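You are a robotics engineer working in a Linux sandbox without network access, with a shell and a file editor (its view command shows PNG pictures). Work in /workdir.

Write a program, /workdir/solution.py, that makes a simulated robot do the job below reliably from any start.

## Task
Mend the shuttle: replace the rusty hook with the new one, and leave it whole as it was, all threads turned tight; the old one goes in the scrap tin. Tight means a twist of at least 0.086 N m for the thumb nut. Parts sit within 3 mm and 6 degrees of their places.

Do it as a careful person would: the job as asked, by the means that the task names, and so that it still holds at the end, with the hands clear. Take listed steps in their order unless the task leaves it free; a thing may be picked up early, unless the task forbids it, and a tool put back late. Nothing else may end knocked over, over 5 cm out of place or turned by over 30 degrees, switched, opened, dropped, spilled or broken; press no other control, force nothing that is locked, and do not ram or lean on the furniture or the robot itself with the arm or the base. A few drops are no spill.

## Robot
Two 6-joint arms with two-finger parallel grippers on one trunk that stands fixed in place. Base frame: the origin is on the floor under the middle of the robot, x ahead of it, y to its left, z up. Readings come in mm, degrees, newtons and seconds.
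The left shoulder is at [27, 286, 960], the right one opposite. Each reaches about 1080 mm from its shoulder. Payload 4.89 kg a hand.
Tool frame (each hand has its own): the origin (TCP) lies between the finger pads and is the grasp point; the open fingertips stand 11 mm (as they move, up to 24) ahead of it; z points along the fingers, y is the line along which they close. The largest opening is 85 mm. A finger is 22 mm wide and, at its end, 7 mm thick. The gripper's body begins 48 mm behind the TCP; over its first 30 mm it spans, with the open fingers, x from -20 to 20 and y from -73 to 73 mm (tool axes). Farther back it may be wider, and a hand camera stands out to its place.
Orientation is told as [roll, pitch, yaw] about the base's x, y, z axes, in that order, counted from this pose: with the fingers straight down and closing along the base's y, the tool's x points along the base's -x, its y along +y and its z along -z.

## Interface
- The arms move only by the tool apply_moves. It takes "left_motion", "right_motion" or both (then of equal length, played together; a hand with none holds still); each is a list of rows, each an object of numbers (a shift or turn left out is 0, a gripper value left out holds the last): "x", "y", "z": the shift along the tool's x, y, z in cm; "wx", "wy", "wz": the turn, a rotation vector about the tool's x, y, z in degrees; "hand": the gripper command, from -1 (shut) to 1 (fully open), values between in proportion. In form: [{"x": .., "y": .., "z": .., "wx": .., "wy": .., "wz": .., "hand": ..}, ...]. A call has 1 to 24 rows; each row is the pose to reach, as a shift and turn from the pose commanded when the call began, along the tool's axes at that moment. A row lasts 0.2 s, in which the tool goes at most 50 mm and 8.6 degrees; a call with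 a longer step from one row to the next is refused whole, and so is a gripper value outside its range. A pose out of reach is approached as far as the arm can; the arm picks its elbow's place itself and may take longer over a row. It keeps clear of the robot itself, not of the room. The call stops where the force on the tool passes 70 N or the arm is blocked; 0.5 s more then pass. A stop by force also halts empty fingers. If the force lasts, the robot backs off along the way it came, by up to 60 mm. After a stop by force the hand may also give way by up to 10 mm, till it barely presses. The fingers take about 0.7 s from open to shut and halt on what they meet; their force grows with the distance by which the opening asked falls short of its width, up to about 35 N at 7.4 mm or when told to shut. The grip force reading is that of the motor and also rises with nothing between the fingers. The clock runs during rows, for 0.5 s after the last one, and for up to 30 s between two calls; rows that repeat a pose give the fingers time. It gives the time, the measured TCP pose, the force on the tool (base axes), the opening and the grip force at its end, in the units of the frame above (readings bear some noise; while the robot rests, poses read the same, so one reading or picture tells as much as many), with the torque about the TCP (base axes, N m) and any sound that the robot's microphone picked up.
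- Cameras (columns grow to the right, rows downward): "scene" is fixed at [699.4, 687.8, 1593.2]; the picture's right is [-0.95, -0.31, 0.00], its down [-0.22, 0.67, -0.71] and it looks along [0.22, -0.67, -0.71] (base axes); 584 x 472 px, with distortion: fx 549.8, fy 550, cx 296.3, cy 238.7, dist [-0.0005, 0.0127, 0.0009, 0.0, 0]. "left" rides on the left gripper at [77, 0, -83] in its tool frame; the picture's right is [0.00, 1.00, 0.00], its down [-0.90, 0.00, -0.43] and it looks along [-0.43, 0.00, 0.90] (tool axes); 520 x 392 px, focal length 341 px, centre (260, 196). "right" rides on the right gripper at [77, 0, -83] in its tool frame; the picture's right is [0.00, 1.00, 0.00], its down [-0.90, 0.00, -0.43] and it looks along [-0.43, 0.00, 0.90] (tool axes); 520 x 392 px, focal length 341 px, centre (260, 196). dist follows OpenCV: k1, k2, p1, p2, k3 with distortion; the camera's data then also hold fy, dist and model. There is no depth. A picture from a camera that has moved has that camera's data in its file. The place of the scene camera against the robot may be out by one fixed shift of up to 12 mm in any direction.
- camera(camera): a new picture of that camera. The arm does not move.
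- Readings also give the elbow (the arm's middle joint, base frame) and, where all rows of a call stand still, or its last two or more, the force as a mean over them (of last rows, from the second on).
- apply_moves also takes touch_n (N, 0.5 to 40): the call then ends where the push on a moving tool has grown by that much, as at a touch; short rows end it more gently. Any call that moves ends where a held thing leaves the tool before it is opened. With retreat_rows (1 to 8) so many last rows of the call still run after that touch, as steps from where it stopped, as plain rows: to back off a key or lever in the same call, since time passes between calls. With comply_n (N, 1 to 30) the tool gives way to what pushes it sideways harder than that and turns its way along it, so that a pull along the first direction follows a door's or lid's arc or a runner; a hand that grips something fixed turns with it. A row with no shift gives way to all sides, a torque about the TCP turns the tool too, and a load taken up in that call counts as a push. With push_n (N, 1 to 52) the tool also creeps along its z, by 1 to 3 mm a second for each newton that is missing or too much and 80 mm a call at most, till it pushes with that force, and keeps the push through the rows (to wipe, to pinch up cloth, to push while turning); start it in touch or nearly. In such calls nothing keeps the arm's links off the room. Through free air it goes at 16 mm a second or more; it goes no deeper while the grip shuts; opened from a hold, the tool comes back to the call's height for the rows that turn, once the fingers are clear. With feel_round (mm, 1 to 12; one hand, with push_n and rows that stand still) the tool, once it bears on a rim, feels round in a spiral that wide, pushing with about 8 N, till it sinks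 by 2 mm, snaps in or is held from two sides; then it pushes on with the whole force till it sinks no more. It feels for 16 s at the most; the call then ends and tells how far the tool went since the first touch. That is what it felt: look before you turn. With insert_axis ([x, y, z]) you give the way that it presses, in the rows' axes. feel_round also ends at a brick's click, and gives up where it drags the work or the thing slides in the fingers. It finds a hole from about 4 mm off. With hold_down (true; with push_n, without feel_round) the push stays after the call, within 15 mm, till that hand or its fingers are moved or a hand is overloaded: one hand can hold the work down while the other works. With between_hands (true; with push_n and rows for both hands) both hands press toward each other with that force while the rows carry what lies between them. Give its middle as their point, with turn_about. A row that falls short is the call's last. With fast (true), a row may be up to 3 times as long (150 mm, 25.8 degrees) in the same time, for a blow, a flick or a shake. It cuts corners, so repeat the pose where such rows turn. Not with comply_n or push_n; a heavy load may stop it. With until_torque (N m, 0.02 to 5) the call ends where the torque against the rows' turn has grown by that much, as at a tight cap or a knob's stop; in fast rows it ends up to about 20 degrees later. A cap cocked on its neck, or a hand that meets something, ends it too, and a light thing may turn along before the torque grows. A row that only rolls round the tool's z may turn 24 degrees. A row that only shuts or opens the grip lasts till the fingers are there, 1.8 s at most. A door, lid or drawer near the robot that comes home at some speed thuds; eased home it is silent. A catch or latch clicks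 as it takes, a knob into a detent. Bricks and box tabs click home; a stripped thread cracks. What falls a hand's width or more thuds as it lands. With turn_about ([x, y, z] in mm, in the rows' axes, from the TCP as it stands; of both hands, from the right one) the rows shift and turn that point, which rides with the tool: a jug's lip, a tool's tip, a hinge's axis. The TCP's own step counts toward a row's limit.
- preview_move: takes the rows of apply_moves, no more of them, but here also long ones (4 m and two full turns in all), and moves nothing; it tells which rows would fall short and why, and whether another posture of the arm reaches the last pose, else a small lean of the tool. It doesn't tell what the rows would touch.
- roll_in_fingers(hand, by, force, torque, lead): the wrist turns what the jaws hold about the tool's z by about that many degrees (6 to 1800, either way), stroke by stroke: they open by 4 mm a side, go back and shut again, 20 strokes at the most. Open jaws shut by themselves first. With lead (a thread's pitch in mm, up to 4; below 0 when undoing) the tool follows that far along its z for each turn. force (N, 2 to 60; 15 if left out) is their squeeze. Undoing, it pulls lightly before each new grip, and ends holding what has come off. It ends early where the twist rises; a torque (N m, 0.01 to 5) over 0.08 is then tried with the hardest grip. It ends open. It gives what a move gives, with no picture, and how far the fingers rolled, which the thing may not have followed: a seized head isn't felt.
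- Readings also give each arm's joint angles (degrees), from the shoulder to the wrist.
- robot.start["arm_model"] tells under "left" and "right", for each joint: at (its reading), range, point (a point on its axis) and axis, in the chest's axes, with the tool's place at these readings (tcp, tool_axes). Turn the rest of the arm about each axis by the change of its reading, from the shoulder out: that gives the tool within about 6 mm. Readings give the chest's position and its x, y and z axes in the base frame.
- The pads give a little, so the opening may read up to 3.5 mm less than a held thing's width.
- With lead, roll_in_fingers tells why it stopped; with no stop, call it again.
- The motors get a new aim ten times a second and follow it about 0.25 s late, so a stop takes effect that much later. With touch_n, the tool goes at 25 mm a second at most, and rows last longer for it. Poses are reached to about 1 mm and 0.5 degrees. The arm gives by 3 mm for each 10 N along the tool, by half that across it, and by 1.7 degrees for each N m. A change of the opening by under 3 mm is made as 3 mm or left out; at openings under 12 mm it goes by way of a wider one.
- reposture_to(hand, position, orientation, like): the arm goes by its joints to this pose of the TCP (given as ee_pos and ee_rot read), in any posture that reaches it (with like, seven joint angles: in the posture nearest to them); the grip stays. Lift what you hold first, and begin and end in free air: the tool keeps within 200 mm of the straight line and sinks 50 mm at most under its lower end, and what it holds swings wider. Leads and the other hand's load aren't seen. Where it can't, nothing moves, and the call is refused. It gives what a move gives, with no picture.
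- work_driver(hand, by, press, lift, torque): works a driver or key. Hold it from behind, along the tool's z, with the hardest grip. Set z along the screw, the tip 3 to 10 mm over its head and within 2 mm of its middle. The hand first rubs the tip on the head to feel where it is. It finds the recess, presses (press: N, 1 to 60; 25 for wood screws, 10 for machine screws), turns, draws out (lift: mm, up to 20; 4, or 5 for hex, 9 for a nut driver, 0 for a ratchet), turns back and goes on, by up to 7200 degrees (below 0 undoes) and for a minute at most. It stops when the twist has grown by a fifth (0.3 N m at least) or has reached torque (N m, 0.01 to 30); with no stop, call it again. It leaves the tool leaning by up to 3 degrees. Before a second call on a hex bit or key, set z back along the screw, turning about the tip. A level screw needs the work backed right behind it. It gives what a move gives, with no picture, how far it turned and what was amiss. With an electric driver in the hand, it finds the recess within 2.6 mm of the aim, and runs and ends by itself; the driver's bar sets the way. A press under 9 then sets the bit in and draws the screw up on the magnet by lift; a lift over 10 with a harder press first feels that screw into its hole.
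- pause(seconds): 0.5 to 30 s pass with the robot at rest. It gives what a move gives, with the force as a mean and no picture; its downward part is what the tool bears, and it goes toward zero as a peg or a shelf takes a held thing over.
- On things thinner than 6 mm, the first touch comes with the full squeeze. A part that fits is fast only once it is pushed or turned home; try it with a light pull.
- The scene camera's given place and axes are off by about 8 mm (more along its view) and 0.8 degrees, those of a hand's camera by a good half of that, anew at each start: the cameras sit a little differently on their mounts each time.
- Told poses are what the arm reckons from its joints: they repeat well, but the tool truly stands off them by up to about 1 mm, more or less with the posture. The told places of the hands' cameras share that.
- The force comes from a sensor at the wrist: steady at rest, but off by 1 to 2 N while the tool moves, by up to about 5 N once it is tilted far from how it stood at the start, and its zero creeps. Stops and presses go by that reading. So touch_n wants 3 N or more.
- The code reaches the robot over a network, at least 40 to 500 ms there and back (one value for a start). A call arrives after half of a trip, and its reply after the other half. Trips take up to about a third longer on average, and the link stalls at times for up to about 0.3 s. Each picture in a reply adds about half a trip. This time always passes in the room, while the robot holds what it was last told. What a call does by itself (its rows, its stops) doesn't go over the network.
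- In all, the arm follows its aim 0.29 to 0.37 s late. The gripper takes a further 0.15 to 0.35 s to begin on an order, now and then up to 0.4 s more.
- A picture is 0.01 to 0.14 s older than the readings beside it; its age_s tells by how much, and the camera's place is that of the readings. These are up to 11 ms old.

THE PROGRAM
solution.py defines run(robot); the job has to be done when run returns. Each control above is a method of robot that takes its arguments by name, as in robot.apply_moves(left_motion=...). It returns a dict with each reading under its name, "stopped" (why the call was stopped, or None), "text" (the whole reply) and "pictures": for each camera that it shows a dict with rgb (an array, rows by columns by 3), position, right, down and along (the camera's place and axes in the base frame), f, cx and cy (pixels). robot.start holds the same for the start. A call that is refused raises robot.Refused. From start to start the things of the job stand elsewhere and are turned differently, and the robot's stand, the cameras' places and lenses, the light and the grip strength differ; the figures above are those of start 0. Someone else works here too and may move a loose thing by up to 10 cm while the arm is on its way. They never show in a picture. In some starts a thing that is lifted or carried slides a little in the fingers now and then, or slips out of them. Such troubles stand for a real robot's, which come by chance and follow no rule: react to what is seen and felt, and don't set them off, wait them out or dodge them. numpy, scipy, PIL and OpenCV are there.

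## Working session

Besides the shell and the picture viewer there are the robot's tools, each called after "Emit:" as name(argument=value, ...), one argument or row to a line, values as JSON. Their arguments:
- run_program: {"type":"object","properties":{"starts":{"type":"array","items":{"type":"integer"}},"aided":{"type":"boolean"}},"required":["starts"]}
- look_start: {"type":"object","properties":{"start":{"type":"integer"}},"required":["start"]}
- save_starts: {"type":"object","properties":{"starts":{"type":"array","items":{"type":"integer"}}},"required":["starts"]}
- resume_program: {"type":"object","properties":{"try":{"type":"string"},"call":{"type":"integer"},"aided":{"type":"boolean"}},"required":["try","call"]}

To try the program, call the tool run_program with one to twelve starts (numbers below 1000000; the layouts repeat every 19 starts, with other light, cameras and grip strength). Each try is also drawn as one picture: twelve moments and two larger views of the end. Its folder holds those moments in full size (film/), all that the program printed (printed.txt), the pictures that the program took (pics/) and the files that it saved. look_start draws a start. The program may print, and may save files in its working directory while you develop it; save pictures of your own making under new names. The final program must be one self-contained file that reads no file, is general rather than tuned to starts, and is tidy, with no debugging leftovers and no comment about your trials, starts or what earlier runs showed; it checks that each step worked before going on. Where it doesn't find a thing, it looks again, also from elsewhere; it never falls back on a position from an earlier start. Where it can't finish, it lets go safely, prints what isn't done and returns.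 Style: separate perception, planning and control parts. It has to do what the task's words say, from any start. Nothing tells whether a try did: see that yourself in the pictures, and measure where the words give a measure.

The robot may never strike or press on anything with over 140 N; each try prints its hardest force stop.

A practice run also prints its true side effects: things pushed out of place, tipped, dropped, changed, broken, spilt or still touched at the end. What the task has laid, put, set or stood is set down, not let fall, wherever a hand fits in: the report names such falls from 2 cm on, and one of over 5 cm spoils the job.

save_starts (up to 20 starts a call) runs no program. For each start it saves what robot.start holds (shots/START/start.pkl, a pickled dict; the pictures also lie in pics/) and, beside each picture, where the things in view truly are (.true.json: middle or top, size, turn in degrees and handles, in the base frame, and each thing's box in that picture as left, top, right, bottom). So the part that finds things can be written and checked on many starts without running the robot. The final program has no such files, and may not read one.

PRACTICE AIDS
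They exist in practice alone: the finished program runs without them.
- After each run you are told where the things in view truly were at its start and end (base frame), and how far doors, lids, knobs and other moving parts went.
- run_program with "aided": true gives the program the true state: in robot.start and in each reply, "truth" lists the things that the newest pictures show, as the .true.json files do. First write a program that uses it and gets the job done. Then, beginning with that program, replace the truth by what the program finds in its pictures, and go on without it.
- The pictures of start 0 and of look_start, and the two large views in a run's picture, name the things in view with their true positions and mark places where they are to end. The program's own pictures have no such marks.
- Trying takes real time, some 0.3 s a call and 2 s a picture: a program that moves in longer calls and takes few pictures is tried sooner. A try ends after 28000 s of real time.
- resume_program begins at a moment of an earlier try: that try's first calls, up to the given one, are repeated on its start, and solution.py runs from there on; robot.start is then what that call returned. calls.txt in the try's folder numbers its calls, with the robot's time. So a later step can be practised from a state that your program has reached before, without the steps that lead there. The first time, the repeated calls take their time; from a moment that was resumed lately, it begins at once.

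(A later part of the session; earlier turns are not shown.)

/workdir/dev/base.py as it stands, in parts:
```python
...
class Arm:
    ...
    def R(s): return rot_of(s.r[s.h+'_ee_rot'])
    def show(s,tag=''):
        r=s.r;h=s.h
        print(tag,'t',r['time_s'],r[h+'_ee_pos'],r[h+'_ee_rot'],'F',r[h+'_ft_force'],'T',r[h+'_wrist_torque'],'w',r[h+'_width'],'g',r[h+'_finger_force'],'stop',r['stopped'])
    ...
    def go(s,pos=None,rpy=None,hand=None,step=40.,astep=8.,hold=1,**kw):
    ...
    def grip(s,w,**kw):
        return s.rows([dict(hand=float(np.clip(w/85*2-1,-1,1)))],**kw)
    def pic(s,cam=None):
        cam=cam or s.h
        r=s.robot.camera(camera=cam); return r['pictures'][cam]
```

```bash
cd /workdir/runs/002_start0; ls . pics film; cat calls.txt | cut -c1-250; head -c 3000 printed.txt
```

```text
.:
calls.txt
film
film.png
pics
printed.txt
solution.py

film:
00_0s.png
01_6s.png
02_6s.png
03_13s.png
04_13s.png
05_19s.png
06_19s.png
07_25s.png
08_25s.png
09_31s.png
10_31s.png
11_32s.png

pics:
000_left.json
000_left.png
000_right.json
000_right.png
000_scene.json
000_scene.png
003_left.json
003_left.png
006_left.json
006_left.png
008_left.json
008_left.png
010_left.json
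010_left.png
012_left.json
012_left.png
015_left.json
015_left.png
017_left.json
017_left.png
019_left.json
019_left.png
021_left.json
021_left.png
024_left.json
024_left.png
027_left.json
027_left.png
030_left.json
030_left.png
032_left.json
032_left.png
034_left.json
034_left.png
037_left.json
037_left.png
1 2.4 s apply_moves
2 4.3 s apply_moves
3 4.3 s camera
4 6.4 s apply_moves
5 6.4 s camera
6 8.0 s apply_moves
7 8.1 s camera
8 9.6 s apply_moves
9 9.7 s camera
10 11.2 s apply_moves
11 11.3 s camera
12 13.0 s apply_moves
13 13.1 s camera
14 14.6 s apply_moves
15 14.7 s camera
16 16.0 s apply_moves
17 16.1 s camera
18 17.9 s apply_moves
19 17.9 s camera
20 19.5 s apply_moves
21 19.5 s camera
22 21.7 s apply_moves
23 23.1 s apply_moves
24 23.1 s camera
25 24.7 s apply_moves
26 24.7 s camera
27 26.7 s apply_moves
28 26.8 s camera
29 28.9 s apply_moves
30 29.0 s camera
31 30.7 s apply_moves
32 30.8 s camera
33 32.4 s apply_moves
[{'name': 'new hook', 'centre': [948.0, 235.0, 747.0], 'size': [40.0, 38.0, 15.0], 'yaw': -19.0, 'tilt': 0, 'foot_top_z': [740.0, 755.0]}, {'name': 'shuttle cover', 'centre': [845.0, -50.0, 850.0], 'size': [104.0, 58.0, 40.0], 'yaw': -90.0, 'tilt': 0, 'foot_top_z': [830.0, 870.0]}, {'name': 'scrap tin', 'top': [802.0, 89.0, 744.0], 'size': [104.0, 79.0], 'yaw': 25.0}, {'name': 'cream sewing machine', 'centre': [914.0, -190.0, 807.0], 'size': [400.0, 282.0, 134.0], 'yaw': -90.0, 'tilt': 0, 'foot_top_z': [740.0, 874.0]}]
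time_s: 2.4
left_ee_pos: [799.9, 240.5, 1080.2]
left_ee_rot: [-0.1, -24.8, -0.1]
left_ft_force: [0.9, 1.4, -1.4]
left_wrist_torque: [-0.18, 0.0, -0.08]
left_width: 85.2
left_finger_force: 0.1
left_joint angles: [4.0, 24.6, 0.0, 78.5, 127.8, 91.6, 3.6]
left_elbow: [236.1, 401.0, 1346.0]
right_ee_pos: [583.1, -199.3, 1054.4]
right_ee_rot: [0.0, 0.0, -0.1]
right_ft_force: [-0.1, -0.2, 0.2]
right_wrist_torque: [0.01, -0.01, 0.0]
right_width: 85.2
right_finger_force: 0.0
right_joint angles: [9.3, 9.3, 0.0, 92.9, 102.2, 90.0, 9.4]
right_elbow: [127.1, -402.2, 1378.9]
left joints allow a turn about the tool's z of: [170.0, -170.0]
chest position: [0.1, 0.2, 959.9]
chest axes: [[1.0, 0.0, 0.0001], [0.0, 1.0, 0.0], [-0.0001, 0.0, 1.0]]
dict_keys(['stopped', 'text', 'time_s', 'left_ee_pos', 'left_ee_rot', 'left_ft_force', 'left_wrist_torque', 'left_width', 'left_finger_force', 'left_joint angles', 'left_elbow', 'right_ee_pos', 'right_ee_rot', 'right_ft_force', 'right_wrist_torque', 'right_width', 'right_finger_force', 'right_joint angles', 'right_elbow', "left joints allow a turn about the tool's z of", 'chest position', 'chest axes', 'truth', 'pictures']) dict_keys([])
 t 4.3 [949.8, 250.4, 1000.6] [0.2, -45.2, -0.1] F [1.6, 2.4, -2.5] T [-0.23, -0.15, -0.27] w 85.2 g 0.0 stop None
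 t 6.4 [1081.4, 137.3, 1000.0] [-0.3, -49.6, 0.2] F [1.6, 2.5, -2.4] T [-0.22, -0.14, -0.3] w 85.2 g 0.1 stop None
 t 8.0 [1089.8, 250.1, 1000.3] [-0.1, -50.1, 0.0] F [1.8, 2.6, -2.6] T [-0.22, -0.16, -0.31] w 85.2 g 0.1 stop None
 t 9.6 [1089.8, 371.0, 1000.6] [0.1, -50.2, 0.1] F [2.1, 2.3, -2.5] T [-0.2, -0.13, -0.27] w 85.2 g 0.1 stop None
 t 11.2 [1080.0, 369.7, 919.9] [0.2, -50.2, 0.1] F [1.9, 3.0, -2.1] T [-0.26, -0.1, -0.33] w 85.2 g 0.0 stop None
 t 13.0 [1079.4, 249.3, 920.0] [-0.2, -49.7, -0.2] F [1.8, 3.1, -2.5] T [-0.26, -0.15, -0.36] w 85.2 g 0.0 stop None
 t 14.6 [1079.8, 130.0, 919.7] [-0.1, -50.1, 0.2] F [2.1, 3.2, -2.7] T [-0.29, -0.13, -0.38] w 85.2 g 0.0 stop None
 t 16.0 [1050.1, 129.8, 850.8] [-0.1, -50.2, 0.3] F [2.1, 2.8, -2.6] T [-0.24, -0.13, -0.3] w 85.2 g 0.1 stop None
 t 17.9 [1050.5, 250.2, 850.0] [0.4, -49.6, -0.6] F [1.7, 2.1, -2.9] T [-0.19, -0.19, -0.23] w 85.2 g 0.0 stop None
 t 19.5 [1050.0, 370.7, 850.0] [0.1, -50.2, -0.1] F [1.9, 2.4, -2.5] T [-0.22, -0.14, -0.28] w 85.2 g 0.1 stop None
 t 21.7 [969.6, 195.7, 968.6] [-0.2, -10.8, 0.1] F [0.5, 0.7, -0.7] T [-0.1, 0.05, -0.05] w 85.2 g 0.1 stop None
 t 23.1 [927.7, 117.4, 977.8]
```

View /workdir/runs/002_start0/film.png

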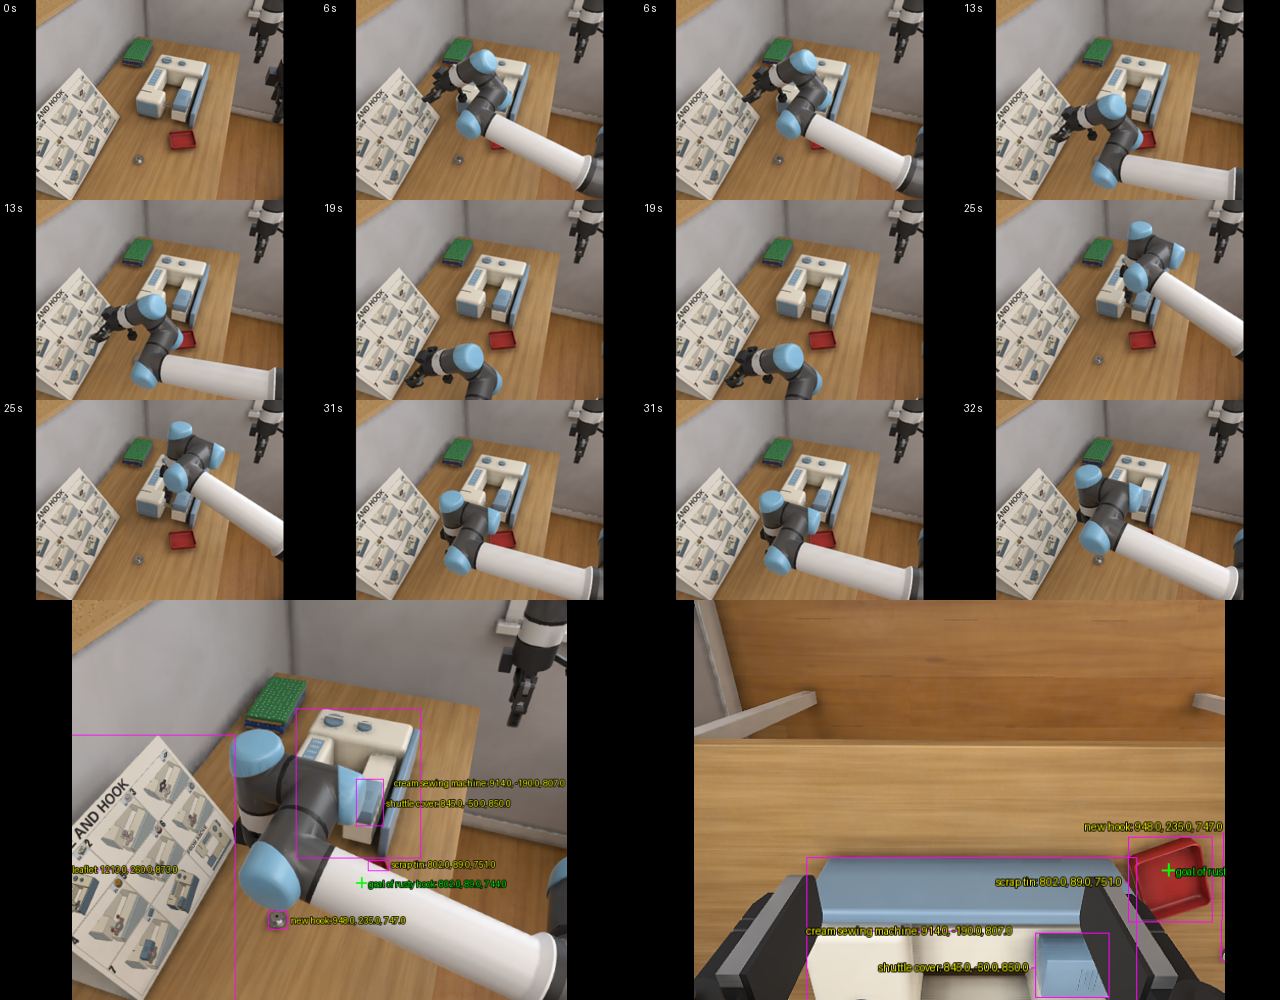

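```bash
cd /workdir/runs/002_start0/pics; python3 -c "
from PIL import Image
fs=['010','008','006','012','015','017','024','021','019']
W=Image.new('RGB',(520*3,392*3))
for i,f in enumerate(fs):
    W.paste(Image.open(f+'_left.png').rotate(180),((i%3)*520,(i//3)*392))
W.save('/tmp/m0.png')
Image.open('003_left.png').rotate(180).resize((1560,1176),Image.LANCZOS).save('/tmp/m1.png')
"
```

```text
(no output)
```

View /tmp/m0.png

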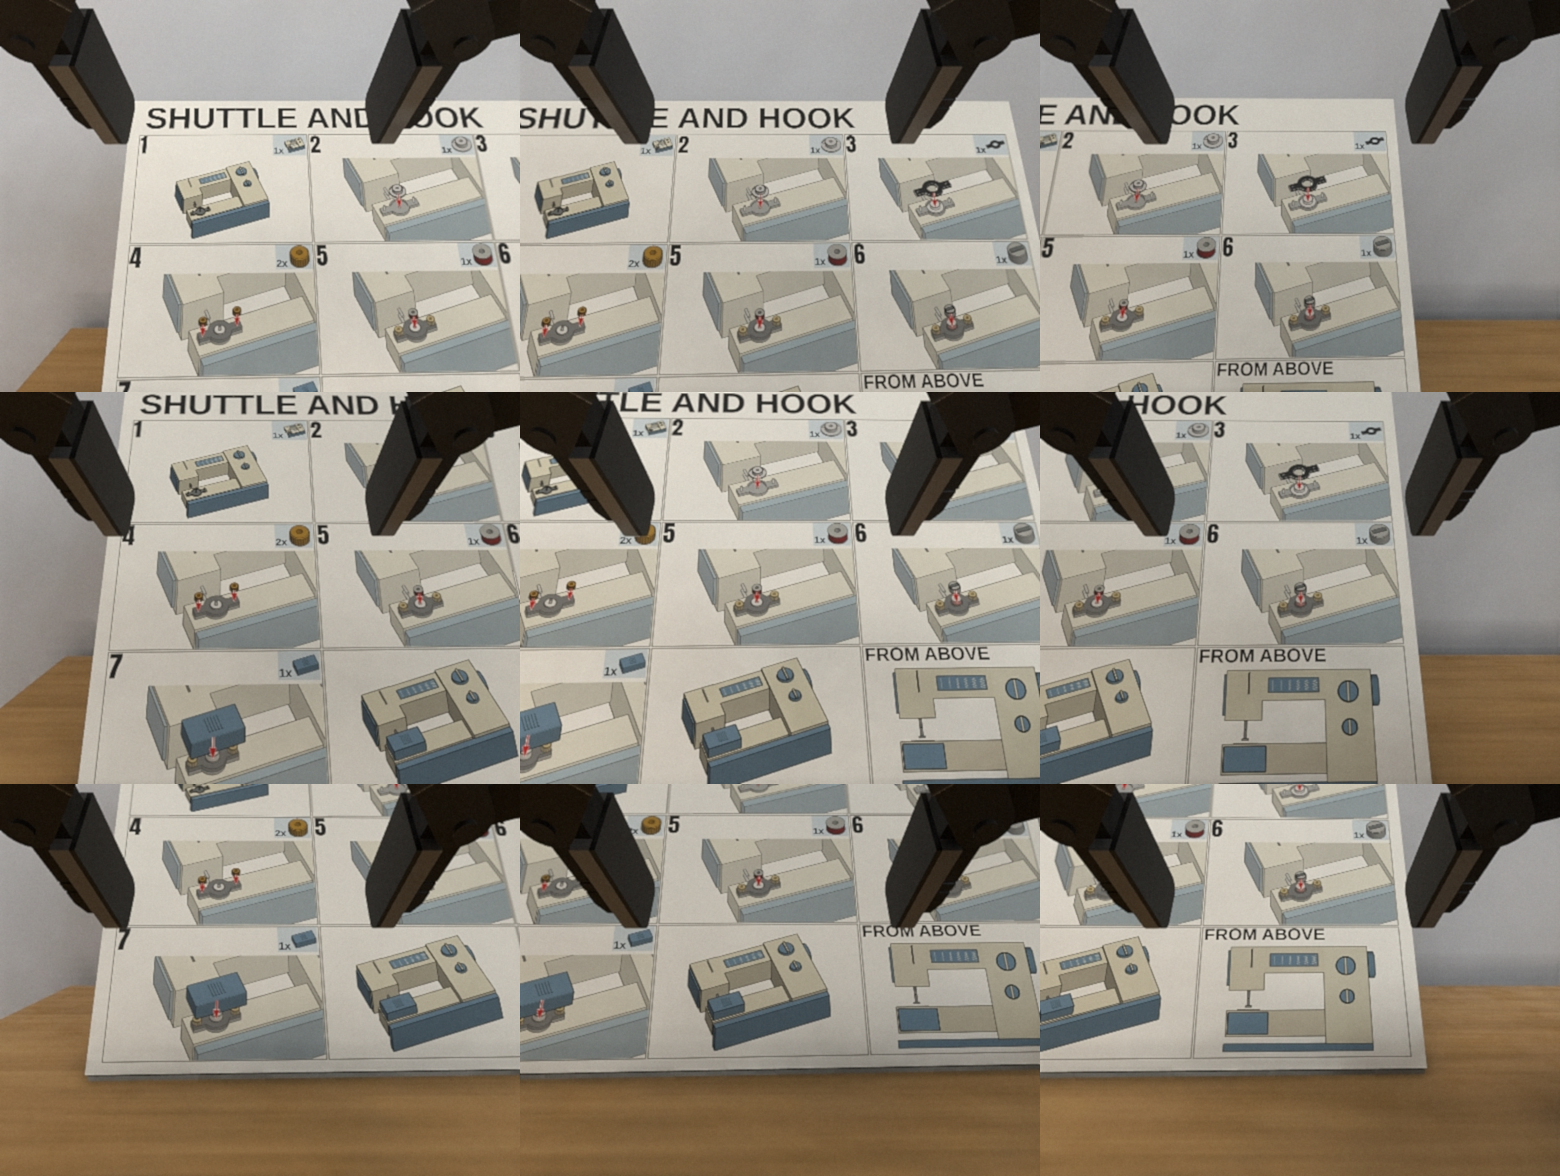

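```bash
cd /workdir/runs/002_start0/pics; python3 -c "
from PIL import Image
def c(f,box,s=5): 
    im=Image.open(f+'_left.png').rotate(180).crop(box); return im.resize((im.width*s,im.height*s),Image.BICUBIC)
ims=[c('008',(200,130,330,235),4),c('006',(220,130,350,235),4),c('012',(185,128,315,233),4),c('015',(205,128,335,233),4),c('017',(220,128,350,233),4),c('012',(170,260,300,365),4)]
W=Image.new('RGB',(520*3,420*2))
for i,im in enumerate(ims): W.paste(im,((i%3)*520,(i//3)*420))
W.save('/tmp/m0.png')
W=Image.new('RGB',(520*3,392*2))
for i,f in enumerate(['027','030','032','034','037']):
    W.paste(Image.open(f+'_left.png'),((i%3)*520,(i//3)*392))
W.save('/tmp/m1.png')
"
```

```text
(no output)
```

View /tmp/m0.png

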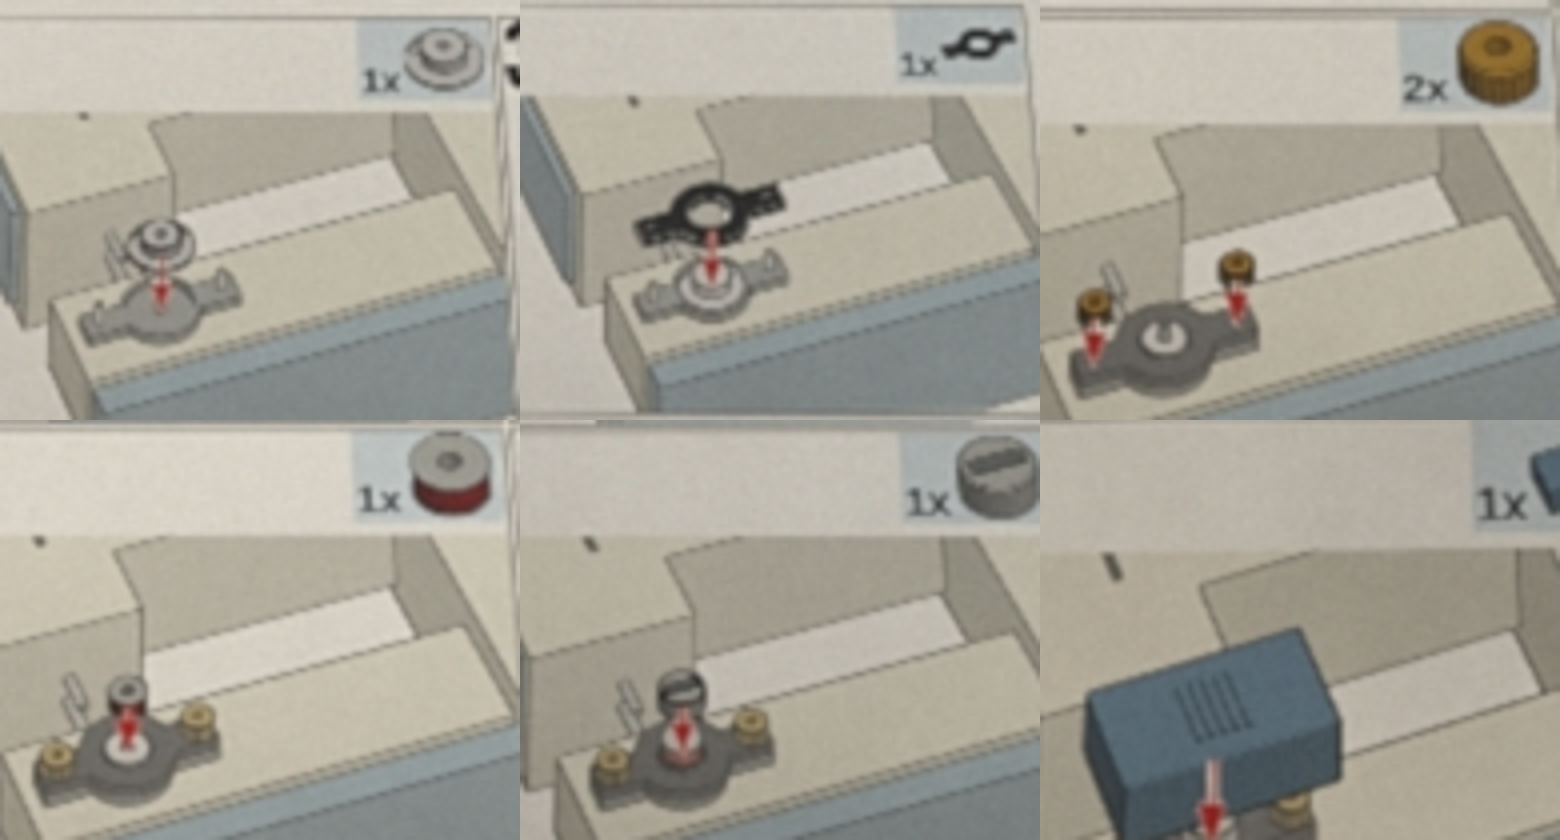

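View /tmp/m1.png

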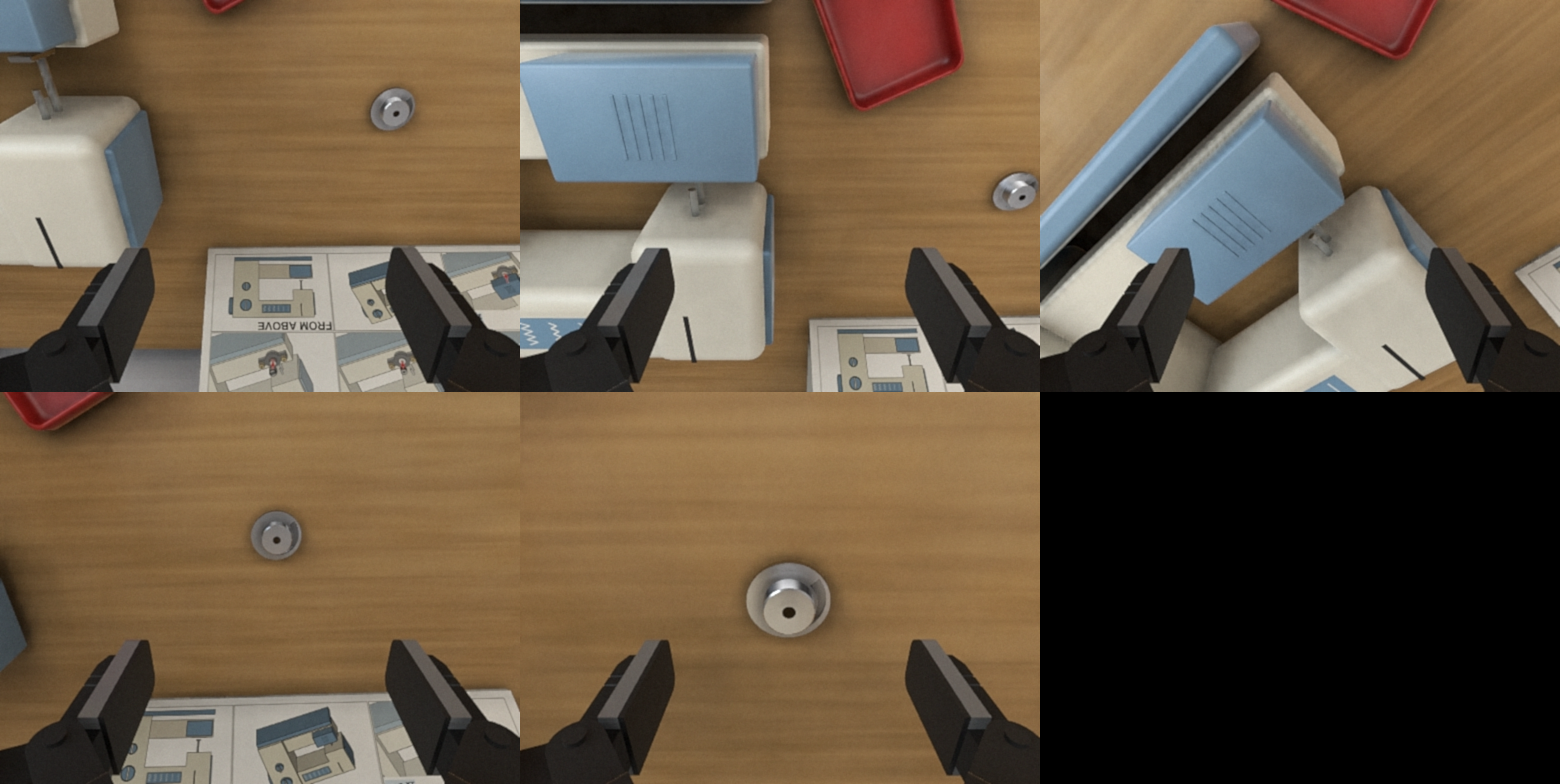

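```bash
cd /workdir; cat dev/base.py > solution.py; cat >> solution.py <<'EOF'
def run(robot):
    L=Arm(robot,'left'); R=Arm(robot,'right')
    c=np.array([845,-50,870.])
    R.go([800,-50,1000],[0,0,0]); R.show(); R.pic()
    R.go([845,-50,930],[0,0,0]); R.show(); R.pic()
    R.go([845,-50,930],[0,0,90]); R.show(); print(R.r['text']); R.pic()
    for k in range(3):
        R.go([845,-50,900],[0,0,90],hand=0.75); R.show()
    R.pic()
    R.go([845,-50,868],[0,0,90],step=10,touch_n=6); R.show(); R.pic()
    R.grip(50); R.show('gripped'); R.pic()
    R.go([845,-50,874],[0,0,90],step=1,hold=3); R.show('lift');
    R.go([845,-50,940],[0,0,90],step=10,hold=3); R.show('lift'); R.pic()
    R.go([690,-350,940],[0,0,90]); R.show(); 
    R.go([690,-350,800],[0,0,90],hold=3); R.show(); R.pic()
    R.go([690,-350,770],[0,0,90],step=2,touch_n=4); R.show('down'); print(R.r['text'])
    R.grip(80); R.show()
    R.go([690,-350,950],[0,0,90]); R.show(); R.pic()
    R.go([845,-50,950],[0,0,90]); R.show(); R.pic()
    R.go([845,-50,890],[0,0,90]); R.show(); R.pic(); print(R.r.get('truth'))
    R.go([845,-50,890],[0,0,0]); R.show(); R.pic()
    R.go([875,-50,890],[0,0,0]); R.show(); R.pic()
    R.go([845,-50,890],[0,-30,0]); R.show(); R.pic()
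    R.go([845,-50,890],[0,0,-90]); R.show(); R.pic()
    R.go([845,-50,890],[0,0,0]); R.show(); 
    print(robot.camera(camera='right')['truth'])
EOF
```

```text
(no output)
```

Emit:
run_program(
  starts=[0],
  aided=true,
)

```text
start 0: the program ran to its end; ended at 51 s after 38 calls; force stops 0; side effects: none; picture: runs/003_start0/film.png
truly, at the start (base frame, mm): new hook middle [948.0, 235.0, 747.0], turned -19.0 degrees; shuttle cover middle [845.0, -50.0, 850.0], turned -90.0 degrees; scrap tin top [802.0, 89.0, 744.0], turned 25.0 degrees; cream sewing machine middle [914.0, -190.0, 807.0], turned -90.0 degrees
truly, at the end (base frame, mm): new hook middle [948.0, 235.0, 747.0], turned -19.0 degrees; race ring middle [845.0, -50.0, 843.0], turned -90.0 degrees; thumb nut middle [845.0, -12.0, 853.0], turned -90.0 degrees; thumb nut middle [845.0, -88.0, 853.0], turned -90.0 degrees; bobbin case middle [845.0, -50.0, 857.0], turned -90.0 degrees; shuttle cover middle [690.0, -351.0, 760.0], turned -90.0 degrees; rusty hook middle [845.0, -50.0, 841.0], turned -90.0 degrees; scrap tin top [802.0, 89.0, 744.0], turned 25.0 degrees; cream sewing machine middle [914.0, -190.0, 807.0], turned -90.0 degrees; scrap tin middle [802.0, 89.0, 751.0], turned 25.0 degrees
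, 'yaw': -90.0, 'tilt': 0, 'foot_top_z': [740.0, 780.0]}, {'name': 'rusty hook', 'centre': [845.0, -50.0, 841.0], 'size': [40.0, 38.0, 15.0], 'yaw': -90.0, 'tilt': 0, 'foot_top_z': [834.0, 849.0]}, {'name': 'scrap tin', 'top': [802.0, 89.0, 744.0], 'size': [104.0, 79.0], 'yaw': 25.0}, {'name': 'cream sewing machine', 'centre': [914.0, -190.0, 807.0], 'size': [400.0, 282.0, 134.0], 'yaw': -90.0, 'tilt': 0, 'foot_top_z': [740.0, 874.0]}, {'name': 'scrap tin', 'centre': [802.0, 89.0, 751.0], 'size': [110.0, 85.0, 22.0], 'yaw': 25.0, 'tilt': 0, 'foot_top_z': [740.0, 762.0]}]
 t 41.3 [844.6, -49.9, 890.6] [-0.3, -0.1, 0.4] F [0.1, 0.3, 0.3] T [-0.08, 0.02, -0.02] w 80.1 g 0.1 stop None
 t 42.5 [875.3, -50.3, 889.3] [0.2, 0.1, -0.1] F [-0.4, 0.0, 0.0] T [-0.02, -0.05, -0.01] w 80.1 g 0.1 stop None
 t 44.4 [845.0, -50.3, 889.9] [-0.1, -29.9, 0.1] F [1.9, 0.1, 0.2] T [0.02, 0.24, 0.02] w 80.1 g 0.0 stop None
 t 47.8 [845.1, -49.3, 890.8] [0.1, 0.1, -90.3] F [0.1, -0.3, -0.2] T [0.03, -0.02, 0.0] w 80.1 g 0.1 stop None
 t 51.2 [844.7, -50.0, 890.0] [-0.1, -0.1, 0.3] F [-0.1, 0.0, 0.4] T [-0.03, 0.01, -0.02] w 80.1 g 0.1 stop None
[{'name': 'new hook', 'centre': [948.0, 235.0, 747.0], 'size': [40.0, 38.0, 15.0], 'yaw': -19.0, 'tilt': 0, 'foot_top_z': [740.0, 755.0]}, {'name': 'race ring', 'centre': [845.0, -50.0, 843.0], 'size': [94.0, 50.0, 8.0], 'yaw': -90.0, 'tilt': 0, 'foot_top_z': [839.0, 847.0]}, {'name': 'thumb nut', 'centre': [845.0, -12.0, 853.0], 'size': [18.0, 18.0, 12.0], 'yaw': -90.0, 'tilt': 0, 'foot_top_z': [847.0, 859.0]}, {'name': 'thumb nut', 'centre': [845.0, -88.0, 853.0], 'size': [18.0, 18.0, 12.0], 'yaw': -90.0, 'tilt': 0, 'foot_top_z': [847.0, 859.0]}, {'name': 'bobbin case', 'centre': [845.0, -50.0, 857.0], 'size': [25.0, 25.0, 15.0], 'yaw': -90.0, 'tilt':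 0, 'foot_top_z': [849.0, 864.0]}, {'name': 'shuttle cover', 'centre': [690.0, -351.0, 760.0], 'size': [104.0, 58.0, 40.0], 'yaw': -90.0, 'tilt': 0, 'foot_top_z': [740.0, 780.0]}, {'name': 'rusty hook', 'centre': [845.0, -50.0, 841.0], 'size': [40.0, 38.0, 15.0], 'yaw': -90.0, 'tilt': 0, 'foot_top_z': [834.0, 849.0]}, {'name': 'scrap tin', 'top': [802.0, 89.0, 744.0], 'size': [104.0, 79.0], 'yaw': 25.0}, {'name': 'cream sewing machine', 'centre': [914.0, -190.0, 807.0], 'size': [400.0, 282.0, 134.0], 'yaw': -90.0, 'tilt': 0, 'foot_top_z': [740.0, 874.0]}, {'name': 'scrap tin', 'centre': [802.0, 89.0, 751.0], 'size': [110.0, 85.0, 22.0], 'yaw': 25.0, 'tilt': 0, 'foot_top_z': [740.0, 762.0]}]
```

```bash
cd /workdir; cat > dev/mont.py <<'EOF'
import sys,glob,os
from PIL import Image, ImageDraw
def mont(files,out,cols=3,crop=None,scale=1):
    ims=[]
    for f in files:
        im=Image.open(f).convert('RGB')
        if crop: im=im.crop(crop)
        if scale!=1: im=im.resize((int(im.width*scale),int(im.height*scale)),Image.BICUBIC)
        ImageDraw.Draw(im).text((3,3),os.path.basename(f),fill=(255,255,0))
        ims.append(im)
    w=max(i.width for i in ims);h=max(i.height for i in ims)
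    W=Image.new('RGB',(w*cols,h*((len(ims)+cols-1)//cols)))
    for i,im in enumerate(ims): W.paste(im,((i%cols)*w,(i//cols)*h))
    W.save(out)
if __name__=='__main__':
    import argparse
    a=argparse.ArgumentParser(); a.add_argument('files',nargs='+'); a.add_argument('-o',default='/tmp/m.png'); a.add_argument('-c',type=int,default=3); a.add_argument('--crop'); a.add_argument('-s',type=float,default=1)
    a=a.parse_args(); mont(a.files,a.o,a.c,tuple(map(int,a.crop.split(','))) if a.crop else None,a.s)
EOF
cd runs/003_start0; grep '^[a-z]* t ' printed.txt; grep -i -A3 'touch' printed.txt | head; ls pics/*.png; python3 ../../dev/mont.py $(ls pics/*right.png | tail -n +4) -c 4 -s 0.85
```

```text
 t 2.3 [799.6, -49.8, 1000.0] [-0.1, 0.0, -0.1] F [-0.4, 0.2, -0.1] T [-0.03, -0.04, -0.01] w 85.2 g 0.0 stop None
 t 4.0 [845.3, -50.1, 929.5] [0.0, 0.0, -0.1] F [-0.2, 0.3, 0.4] T [-0.08, -0.01, 0.0] w 85.2 g 0.0 stop None
 t 7.4 [845.2, -50.0, 930.3] [0.1, 0.0, 90.1] F [-0.1, 0.4, 0.1] T [-0.08, -0.01, 0.0] w 85.2 g 0.1 stop None
 t 9.3 [844.8, -50.2, 899.9] [0.1, 0.0, 90.1] F [0.0, 0.8, -0.1] T [-0.13, 0.01, -0.01] w 74.4 g 0.2 stop None
 t 10.4 [844.9, -50.2, 899.9] [0.1, 0.0, 90.1] F [-0.2, 0.6, 0.0] T [-0.11, -0.02, 0.0] w 74.4 g 0.1 stop None
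 t 11.6 [845.4, -49.3, 900.4] [-0.4, -0.2, 90.1] F [-0.2, 0.3, 0.2] T [-0.04, -0.02, -0.02] w 74.4 g 0.1 stop None
 t 13.9 [844.8, -49.9, 868.3] [0.1, 0.0, 89.6] F [0.1, 0.3, 0.5] T [-0.04, 0.02, 0.01] w 74.4 g 0.0 stop None
gripped t 16.2 [845.1, -49.9, 868.7] [0.0, 0.0, 89.6] F [4.3, 1.9, 2.0] T [-0.09, 0.07, 0.0] w 57.9 g 34.7 stop None
lift t 18.8 [844.6, -50.0, 873.3] [0.1, 0.0, 90.1] F [-0.1, 0.1, -0.5] T [-0.03, -0.02, -0.02] w 57.9 g 34.3 stop None
lift t 21.5 [844.7, -49.9, 939.3] [0.1, 0.0, 90.1] F [0.5, 0.2, -0.4] T [-0.05, 0.07, -0.04] w 57.9 g 34.2 stop None
 t 24.4 [690.2, -350.0, 941.0] [0.1, 0.0, 90.1] F [0.3, 0.7, -0.1] T [-0.13, 0.06, -0.01] w 57.9 g 33.6 stop None
 t 26.6 [690.7, -350.3, 799.5] [0.1, 0.0, 90.1] F [-0.1, 0.1, 0.2] T [-0.03, -0.01, -0.02] w 57.9 g 33.8 stop None
down t 30.0 [690.3, -350.5, 778.9] [-0.1, 0.0, 89.9] F [-0.4, 0.5, 0.6] T [-0.05, -0.05, 0.0] w 57.9 g 34.6 stop stopped in row 14 (right hand): the force on the tool changed by as much as was asked; the commanded pose now lies on the row's line, as far along as the tool got
 t 31.5 [690.3, -350.6, 778.9] [-0.1, 0.0, 89.9] F [0.0, 0.4, 0.0] T [-0.07, 0.0, 0.0] w 80.1 g 0.0 stop None
 t 33.4 [689.4, -349.2, 949.9] [-0.1, 0.0, 89.9] F [-0.4, 0.2, 0.1] T [-0.05, -0.05, -0.04] w 80.1 g 0.1 stop None
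 t 36.4 [845.3, -49.4, 948.7] [-0.1, 0.0, 89.9] F [0.2, 0.0, 0.3] T [-0.03, 0.01, 0.02] w 80.1 g 0.0 stop None
 t 37.8 [844.7, -50.6, 890.2] [-0.1, 0.0, 89.9] F [-0.7, 0.2, 0.2] T [-0.05, -0.07, 0.03] w 80.1 g 0.2 stop None
 t 41.3 [844.6, -49.9, 890.6] [-0.3, -0.1, 0.4] F [0.1, 0.3, 0.3] T [-0.08, 0.02, -0.02] w 80.1 g 0.1 stop None
 t 42.5 [875.3, -50.3, 889.3] [0.2, 0.1, -0.1] F [-0.4, 0.0, 0.0] T [-0.02, -0.05, -0.01] w 80.1 g 0.1 stop None
 t 44.4 [845.0, -50.3, 889.9] [-0.1, -29.9, 0.1] F [1.9, 0.1, 0.2] T [0.02, 0.24, 0.02] w 80.1 g 0.0 stop None
 t 47.8 [845.1, -49.3, 890.8] [0.1, 0.1, -90.3] F [0.1, -0.3, -0.2] T [0.03, -0.02, 0.0] w 80.1 g 0.1 stop None
 t 51.2 [844.7, -50.0, 890.0] [-0.1, -0.1, 0.3] F [-0.1, 0.0, 0.4] T [-0.03, 0.01, -0.02] w 80.1 g 0.1 stop None
pics/000_left.png
pics/000_right.png
pics/000_scene.png
pics/002_right.png
pics/004_right.png
pics/007_right.png
pics/011_right.png
pics/014_right.png
pics/016_right.png
pics/020_right.png
pics/024_right.png
pics/029_right.png
pics/031_right.png
pics/033_right.png
pics/036_right.png
pics/038_right.png
pics/040_right.png
pics/043_right.png
pics/045_right.png
```

View /tmp/m.png

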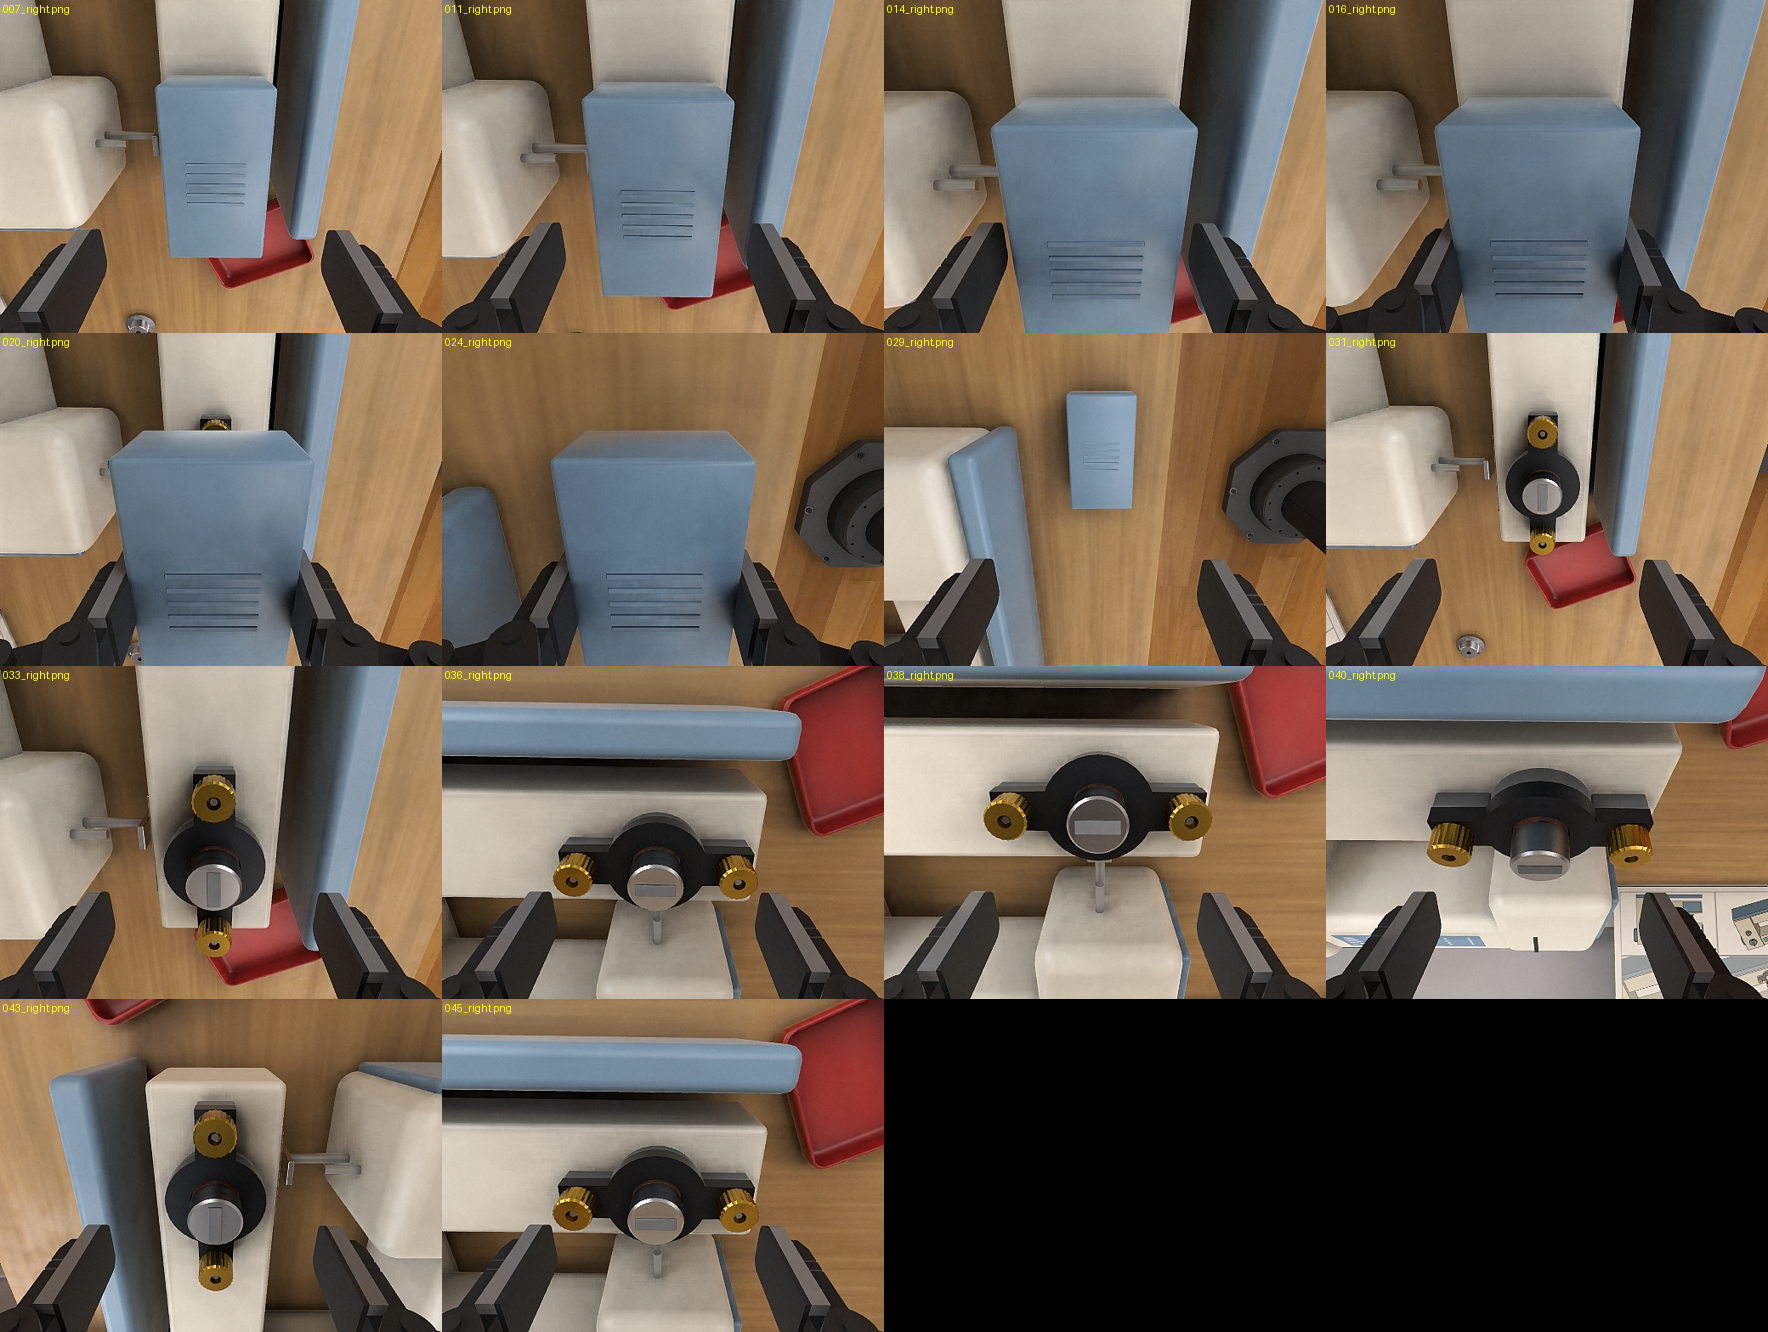

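```bash
cd /workdir; cat dev/base.py > solution.py; cat >> solution.py <<'EOF'
def extra(r):
    keys=('time_s','left_','right_','chest','left joints','right joints')
    print('   >>',[l for l in r['text'].split('\n') if not l.startswith(keys)])
def truth(robot,names):
    for t in robot.camera(camera='right')['truth']:
        if any(n in t['name'] for n in names): print('   ',t)
def run(robot):
    R=Arm(robot,'right')
    O=[0,0,90]
    R.go([845,-50,930],O); R.go([700,-50,930],O)
    for w in (85,70,58,50,38,25,12,0):
        R.go([700,-50,775],O,hand=w/85*2-1,hold=4)
        R.go([700,-50,745],O,step=1.5,touch_n=3); R.show('tip %d'%w)
        R.pic()
    R.go([700,-50,930],O)
    # case
    R.go([845,-50,930],O,hand=-0.15); R.go([845,-50,876],O,step=15); R.show(); R.pic()
    R.grip(22); R.show('case'); extra(R.r); R.pic()
    R.go([845,-50,896],O,step=2); R.show(); 
    R.go([845,-50,930],O); R.show(); truth(robot,['bobbin'])
    R.go([700,-250,930],O); R.go([700,-250,780],O); R.go([700,-250,755],O,step=1.5,touch_n=3); R.show('down'); R.pic(); R.grip(40)
    R.go([700,-250,800],O); R.pic(); R.go([700,-250,930],O)
    R.go([845,-50,930],O); R.go([845,-50,885],O,step=15); R.show(); truth(robot,['bobbin'])
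    R.go([845,-50,875],O,step=15); R.show();R.pic()
    R.grip(17); R.show('bobbin'); extra(R.r); R.pic()
    R.go([845,-50,896],O,step=2); R.show(); R.pic()
    R.go([845,-50,930],O); R.show(); truth(robot,['bobbin'])
    R.go([700,-200,930],O); R.go([700,-200,780],O); R.go([700,-200,755],O,step=1.5,touch_n=3); R.show('down'); R.pic(); R.grip(40)
    R.go([700,-200,800],O); R.pic(); R.go([700,-200,930],O)
    R.go([845,-50,930],O); R.go([845,-50,885],O,step=15); R.show(); truth(robot,['bobbin','hook'])
    R.go([845,-88,885],O,hand=-0.3); R.go([845,-88,873],O,step=5); R.show(); R.pic()
    R.r=robot.roll_in_fingers(hand='right',by=-360,force=20,lead=-1.0); R.show('roll'); extra(R.r); truth(robot,['nut'])
EOF
```

```text
(no output)
```

Emit:
resume_program(
  try="003_start0",
  call=38,
  aided=true,
)

```text
start 0: the program ran to its end; ended at 180 s after 70 calls; force stops 1, the hardest at 70 N; side effects: none; picture: runs/004_start0/film.png
truly, at the start (base frame, mm): new hook middle [948.0, 235.0, 747.0], turned -19.0 degrees; shuttle cover middle [845.0, -50.0, 850.0], turned -90.0 degrees; scrap tin top [802.0, 89.0, 744.0], turned 25.0 degrees; cream sewing machine middle [914.0, -190.0, 807.0], turned -90.0 degrees
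truly, at the end (base frame, mm): new hook middle [948.0, 235.0, 747.0], turned -19.0 degrees; race ring middle [846.0, -50.0, 843.0], turned -90.0 degrees; wound bobbin middle [699.0, -200.0, 746.0], turned -89.0 degrees; thumb nut middle [846.0, -12.0, 853.0], turned -90.0 degrees; thumb nut middle [846.0, -88.0, 854.0], turned -90.0 degrees; bobbin case middle [699.0, -249.0, 748.0], turned -91.0 degrees; shuttle cover middle [690.0, -351.0, 760.0], turned -90.0 degrees; rusty hook middle [846.0, -50.0, 841.0], turned -90.0 degrees; scrap tin top [802.0, 89.0, 744.0], turned 25.0 degrees; cream sewing machine middle [915.0, -190.0, 807.0], turned -90.0 degrees; scrap tin middle [802.0, 89.0, 751.0], turned 25.0 degrees
90.0, 'tilt': 1, 'foot_top_z': [902.0, 918.0]}
down t 110.7 [699.4, -249.4, 767.2] [-0.1, -0.2, 89.7] F [0.4, 0.7, 0.8] T [-0.08, 0.02, 0.0] w 24.9 g 20.4 stop stopped in row 12 (right hand): the force on the tool changed by as much as was asked; the commanded pose now lies on the row's line, as far along as the tool got
 t 119.1 [844.1, -50.8, 884.9] [0.1, 0.0, 89.7] F [0.5, 0.1, 0.2] T [-0.05, 0.06, 0.01] w 39.9 g 0.1 stop None
    {'name': 'wound bobbin', 'centre': [846.0, -50.0, 855.0], 'size': [20.0, 20.0, 12.0], 'yaw': -91.0, 'tilt': 0, 'foot_top_z': [849.0, 861.0]}
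 t 120.3 [845.5, -50.0, 875.1] [0.1, 0.0, 89.7] F [0.1, 0.3, 0.2] T [-0.08, 0.01, 0.0] w 39.9 g 0.0 stop None
bobbin t 122.1 [845.8, -49.8, 875.3] [-0.3, -0.1, 90.2] F [3.1, 1.3, 0.7] T [-0.07, 0.0, -0.01] w 20.4 g 20.2 stop None
   >> ['stops so far: 1, the hardest at 70 N']
 t 125.3 [844.8, -50.3, 895.7] [0.2, 0.1, 89.7] F [0.1, 0.1, -0.3] T [-0.01, 0.01, -0.01] w 20.4 g 20.2 stop None
 t 126.6 [844.8, -50.4, 930.3] [0.2, 0.1, 90.2] F [0.1, 0.6, 0.0] T [-0.09, 0.03, -0.01] w 20.4 g 20.3 stop None
    {'name': 'wound bobbin', 'centre': [844.0, -50.0, 910.0], 'size': [20.0, 20.0, 12.0], 'yaw': -89.0, 'tilt': 0, 'foot_top_z': [904.0, 916.0]}
down t 133.6 [699.7, -200.0, 766.0] [0.1, 0.0, 89.7] F [0.4, 0.4, 0.6] T [-0.1, 0.0, -0.01] w 20.4 g 20.3 stop stopped in row 12 (right hand): the force on the tool changed by as much as was asked; the commanded pose now lies on the row's line, as far along as the tool got
 t 141.8 [844.9, -50.0, 884.9] [0.0, 0.1, 90.1] F [0.3, 0.1, 0.9] T [-0.02, 0.05, -0.01] w 40.5 g 0.1 stop None
    {'name': 'new hook', 'centre': [948.0, 235.0, 747.0], 'size': [40.0, 38.0, 15.0], 'yaw': -19.0, 'tilt': 0, 'foot_top_z': [740.0, 755.0]}
    {'name': 'rusty hook', 'centre': [846.0, -50.0, 841.0], 'size': [40.0, 38.0, 15.0], 'yaw': -90.0, 'tilt': 0, 'foot_top_z': [834.0, 849.0]}
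 t 144.7 [845.2, -88.2, 873.2] [0.0, 0.1, 90.1] F [0.3, 0.3, 0.3] T [-0.06, 0.05, -0.04] w 29.7 g 0.1 stop None
roll t 179.6 [846.4, -88.3, 874.7] [0.3, -0.1, 90.2] F [-0.2, 0.0, 0.1] T [-0.03, -0.01, -0.03] w 27.9 g 0.0 stop None
   >> ['stops so far: 1, the hardest at 70 N', 'fingers rolled: -360.0', 'strokes: 3']
    {'name': 'thumb nut', 'centre': [846.0, -12.0, 853.0], 'size': [18.0, 18.0, 12.0], 'yaw': -90.0, 'tilt': 0, 'foot_top_z': [847.0, 859.0]}
    {'name': 'thumb nut', 'centre': [846.0, -88.0, 854.0], 'size': [18.0, 18.0, 12.0], 'yaw': -90.0, 'tilt': 0, 'foot_top_z': [848.0, 860.0]}
```

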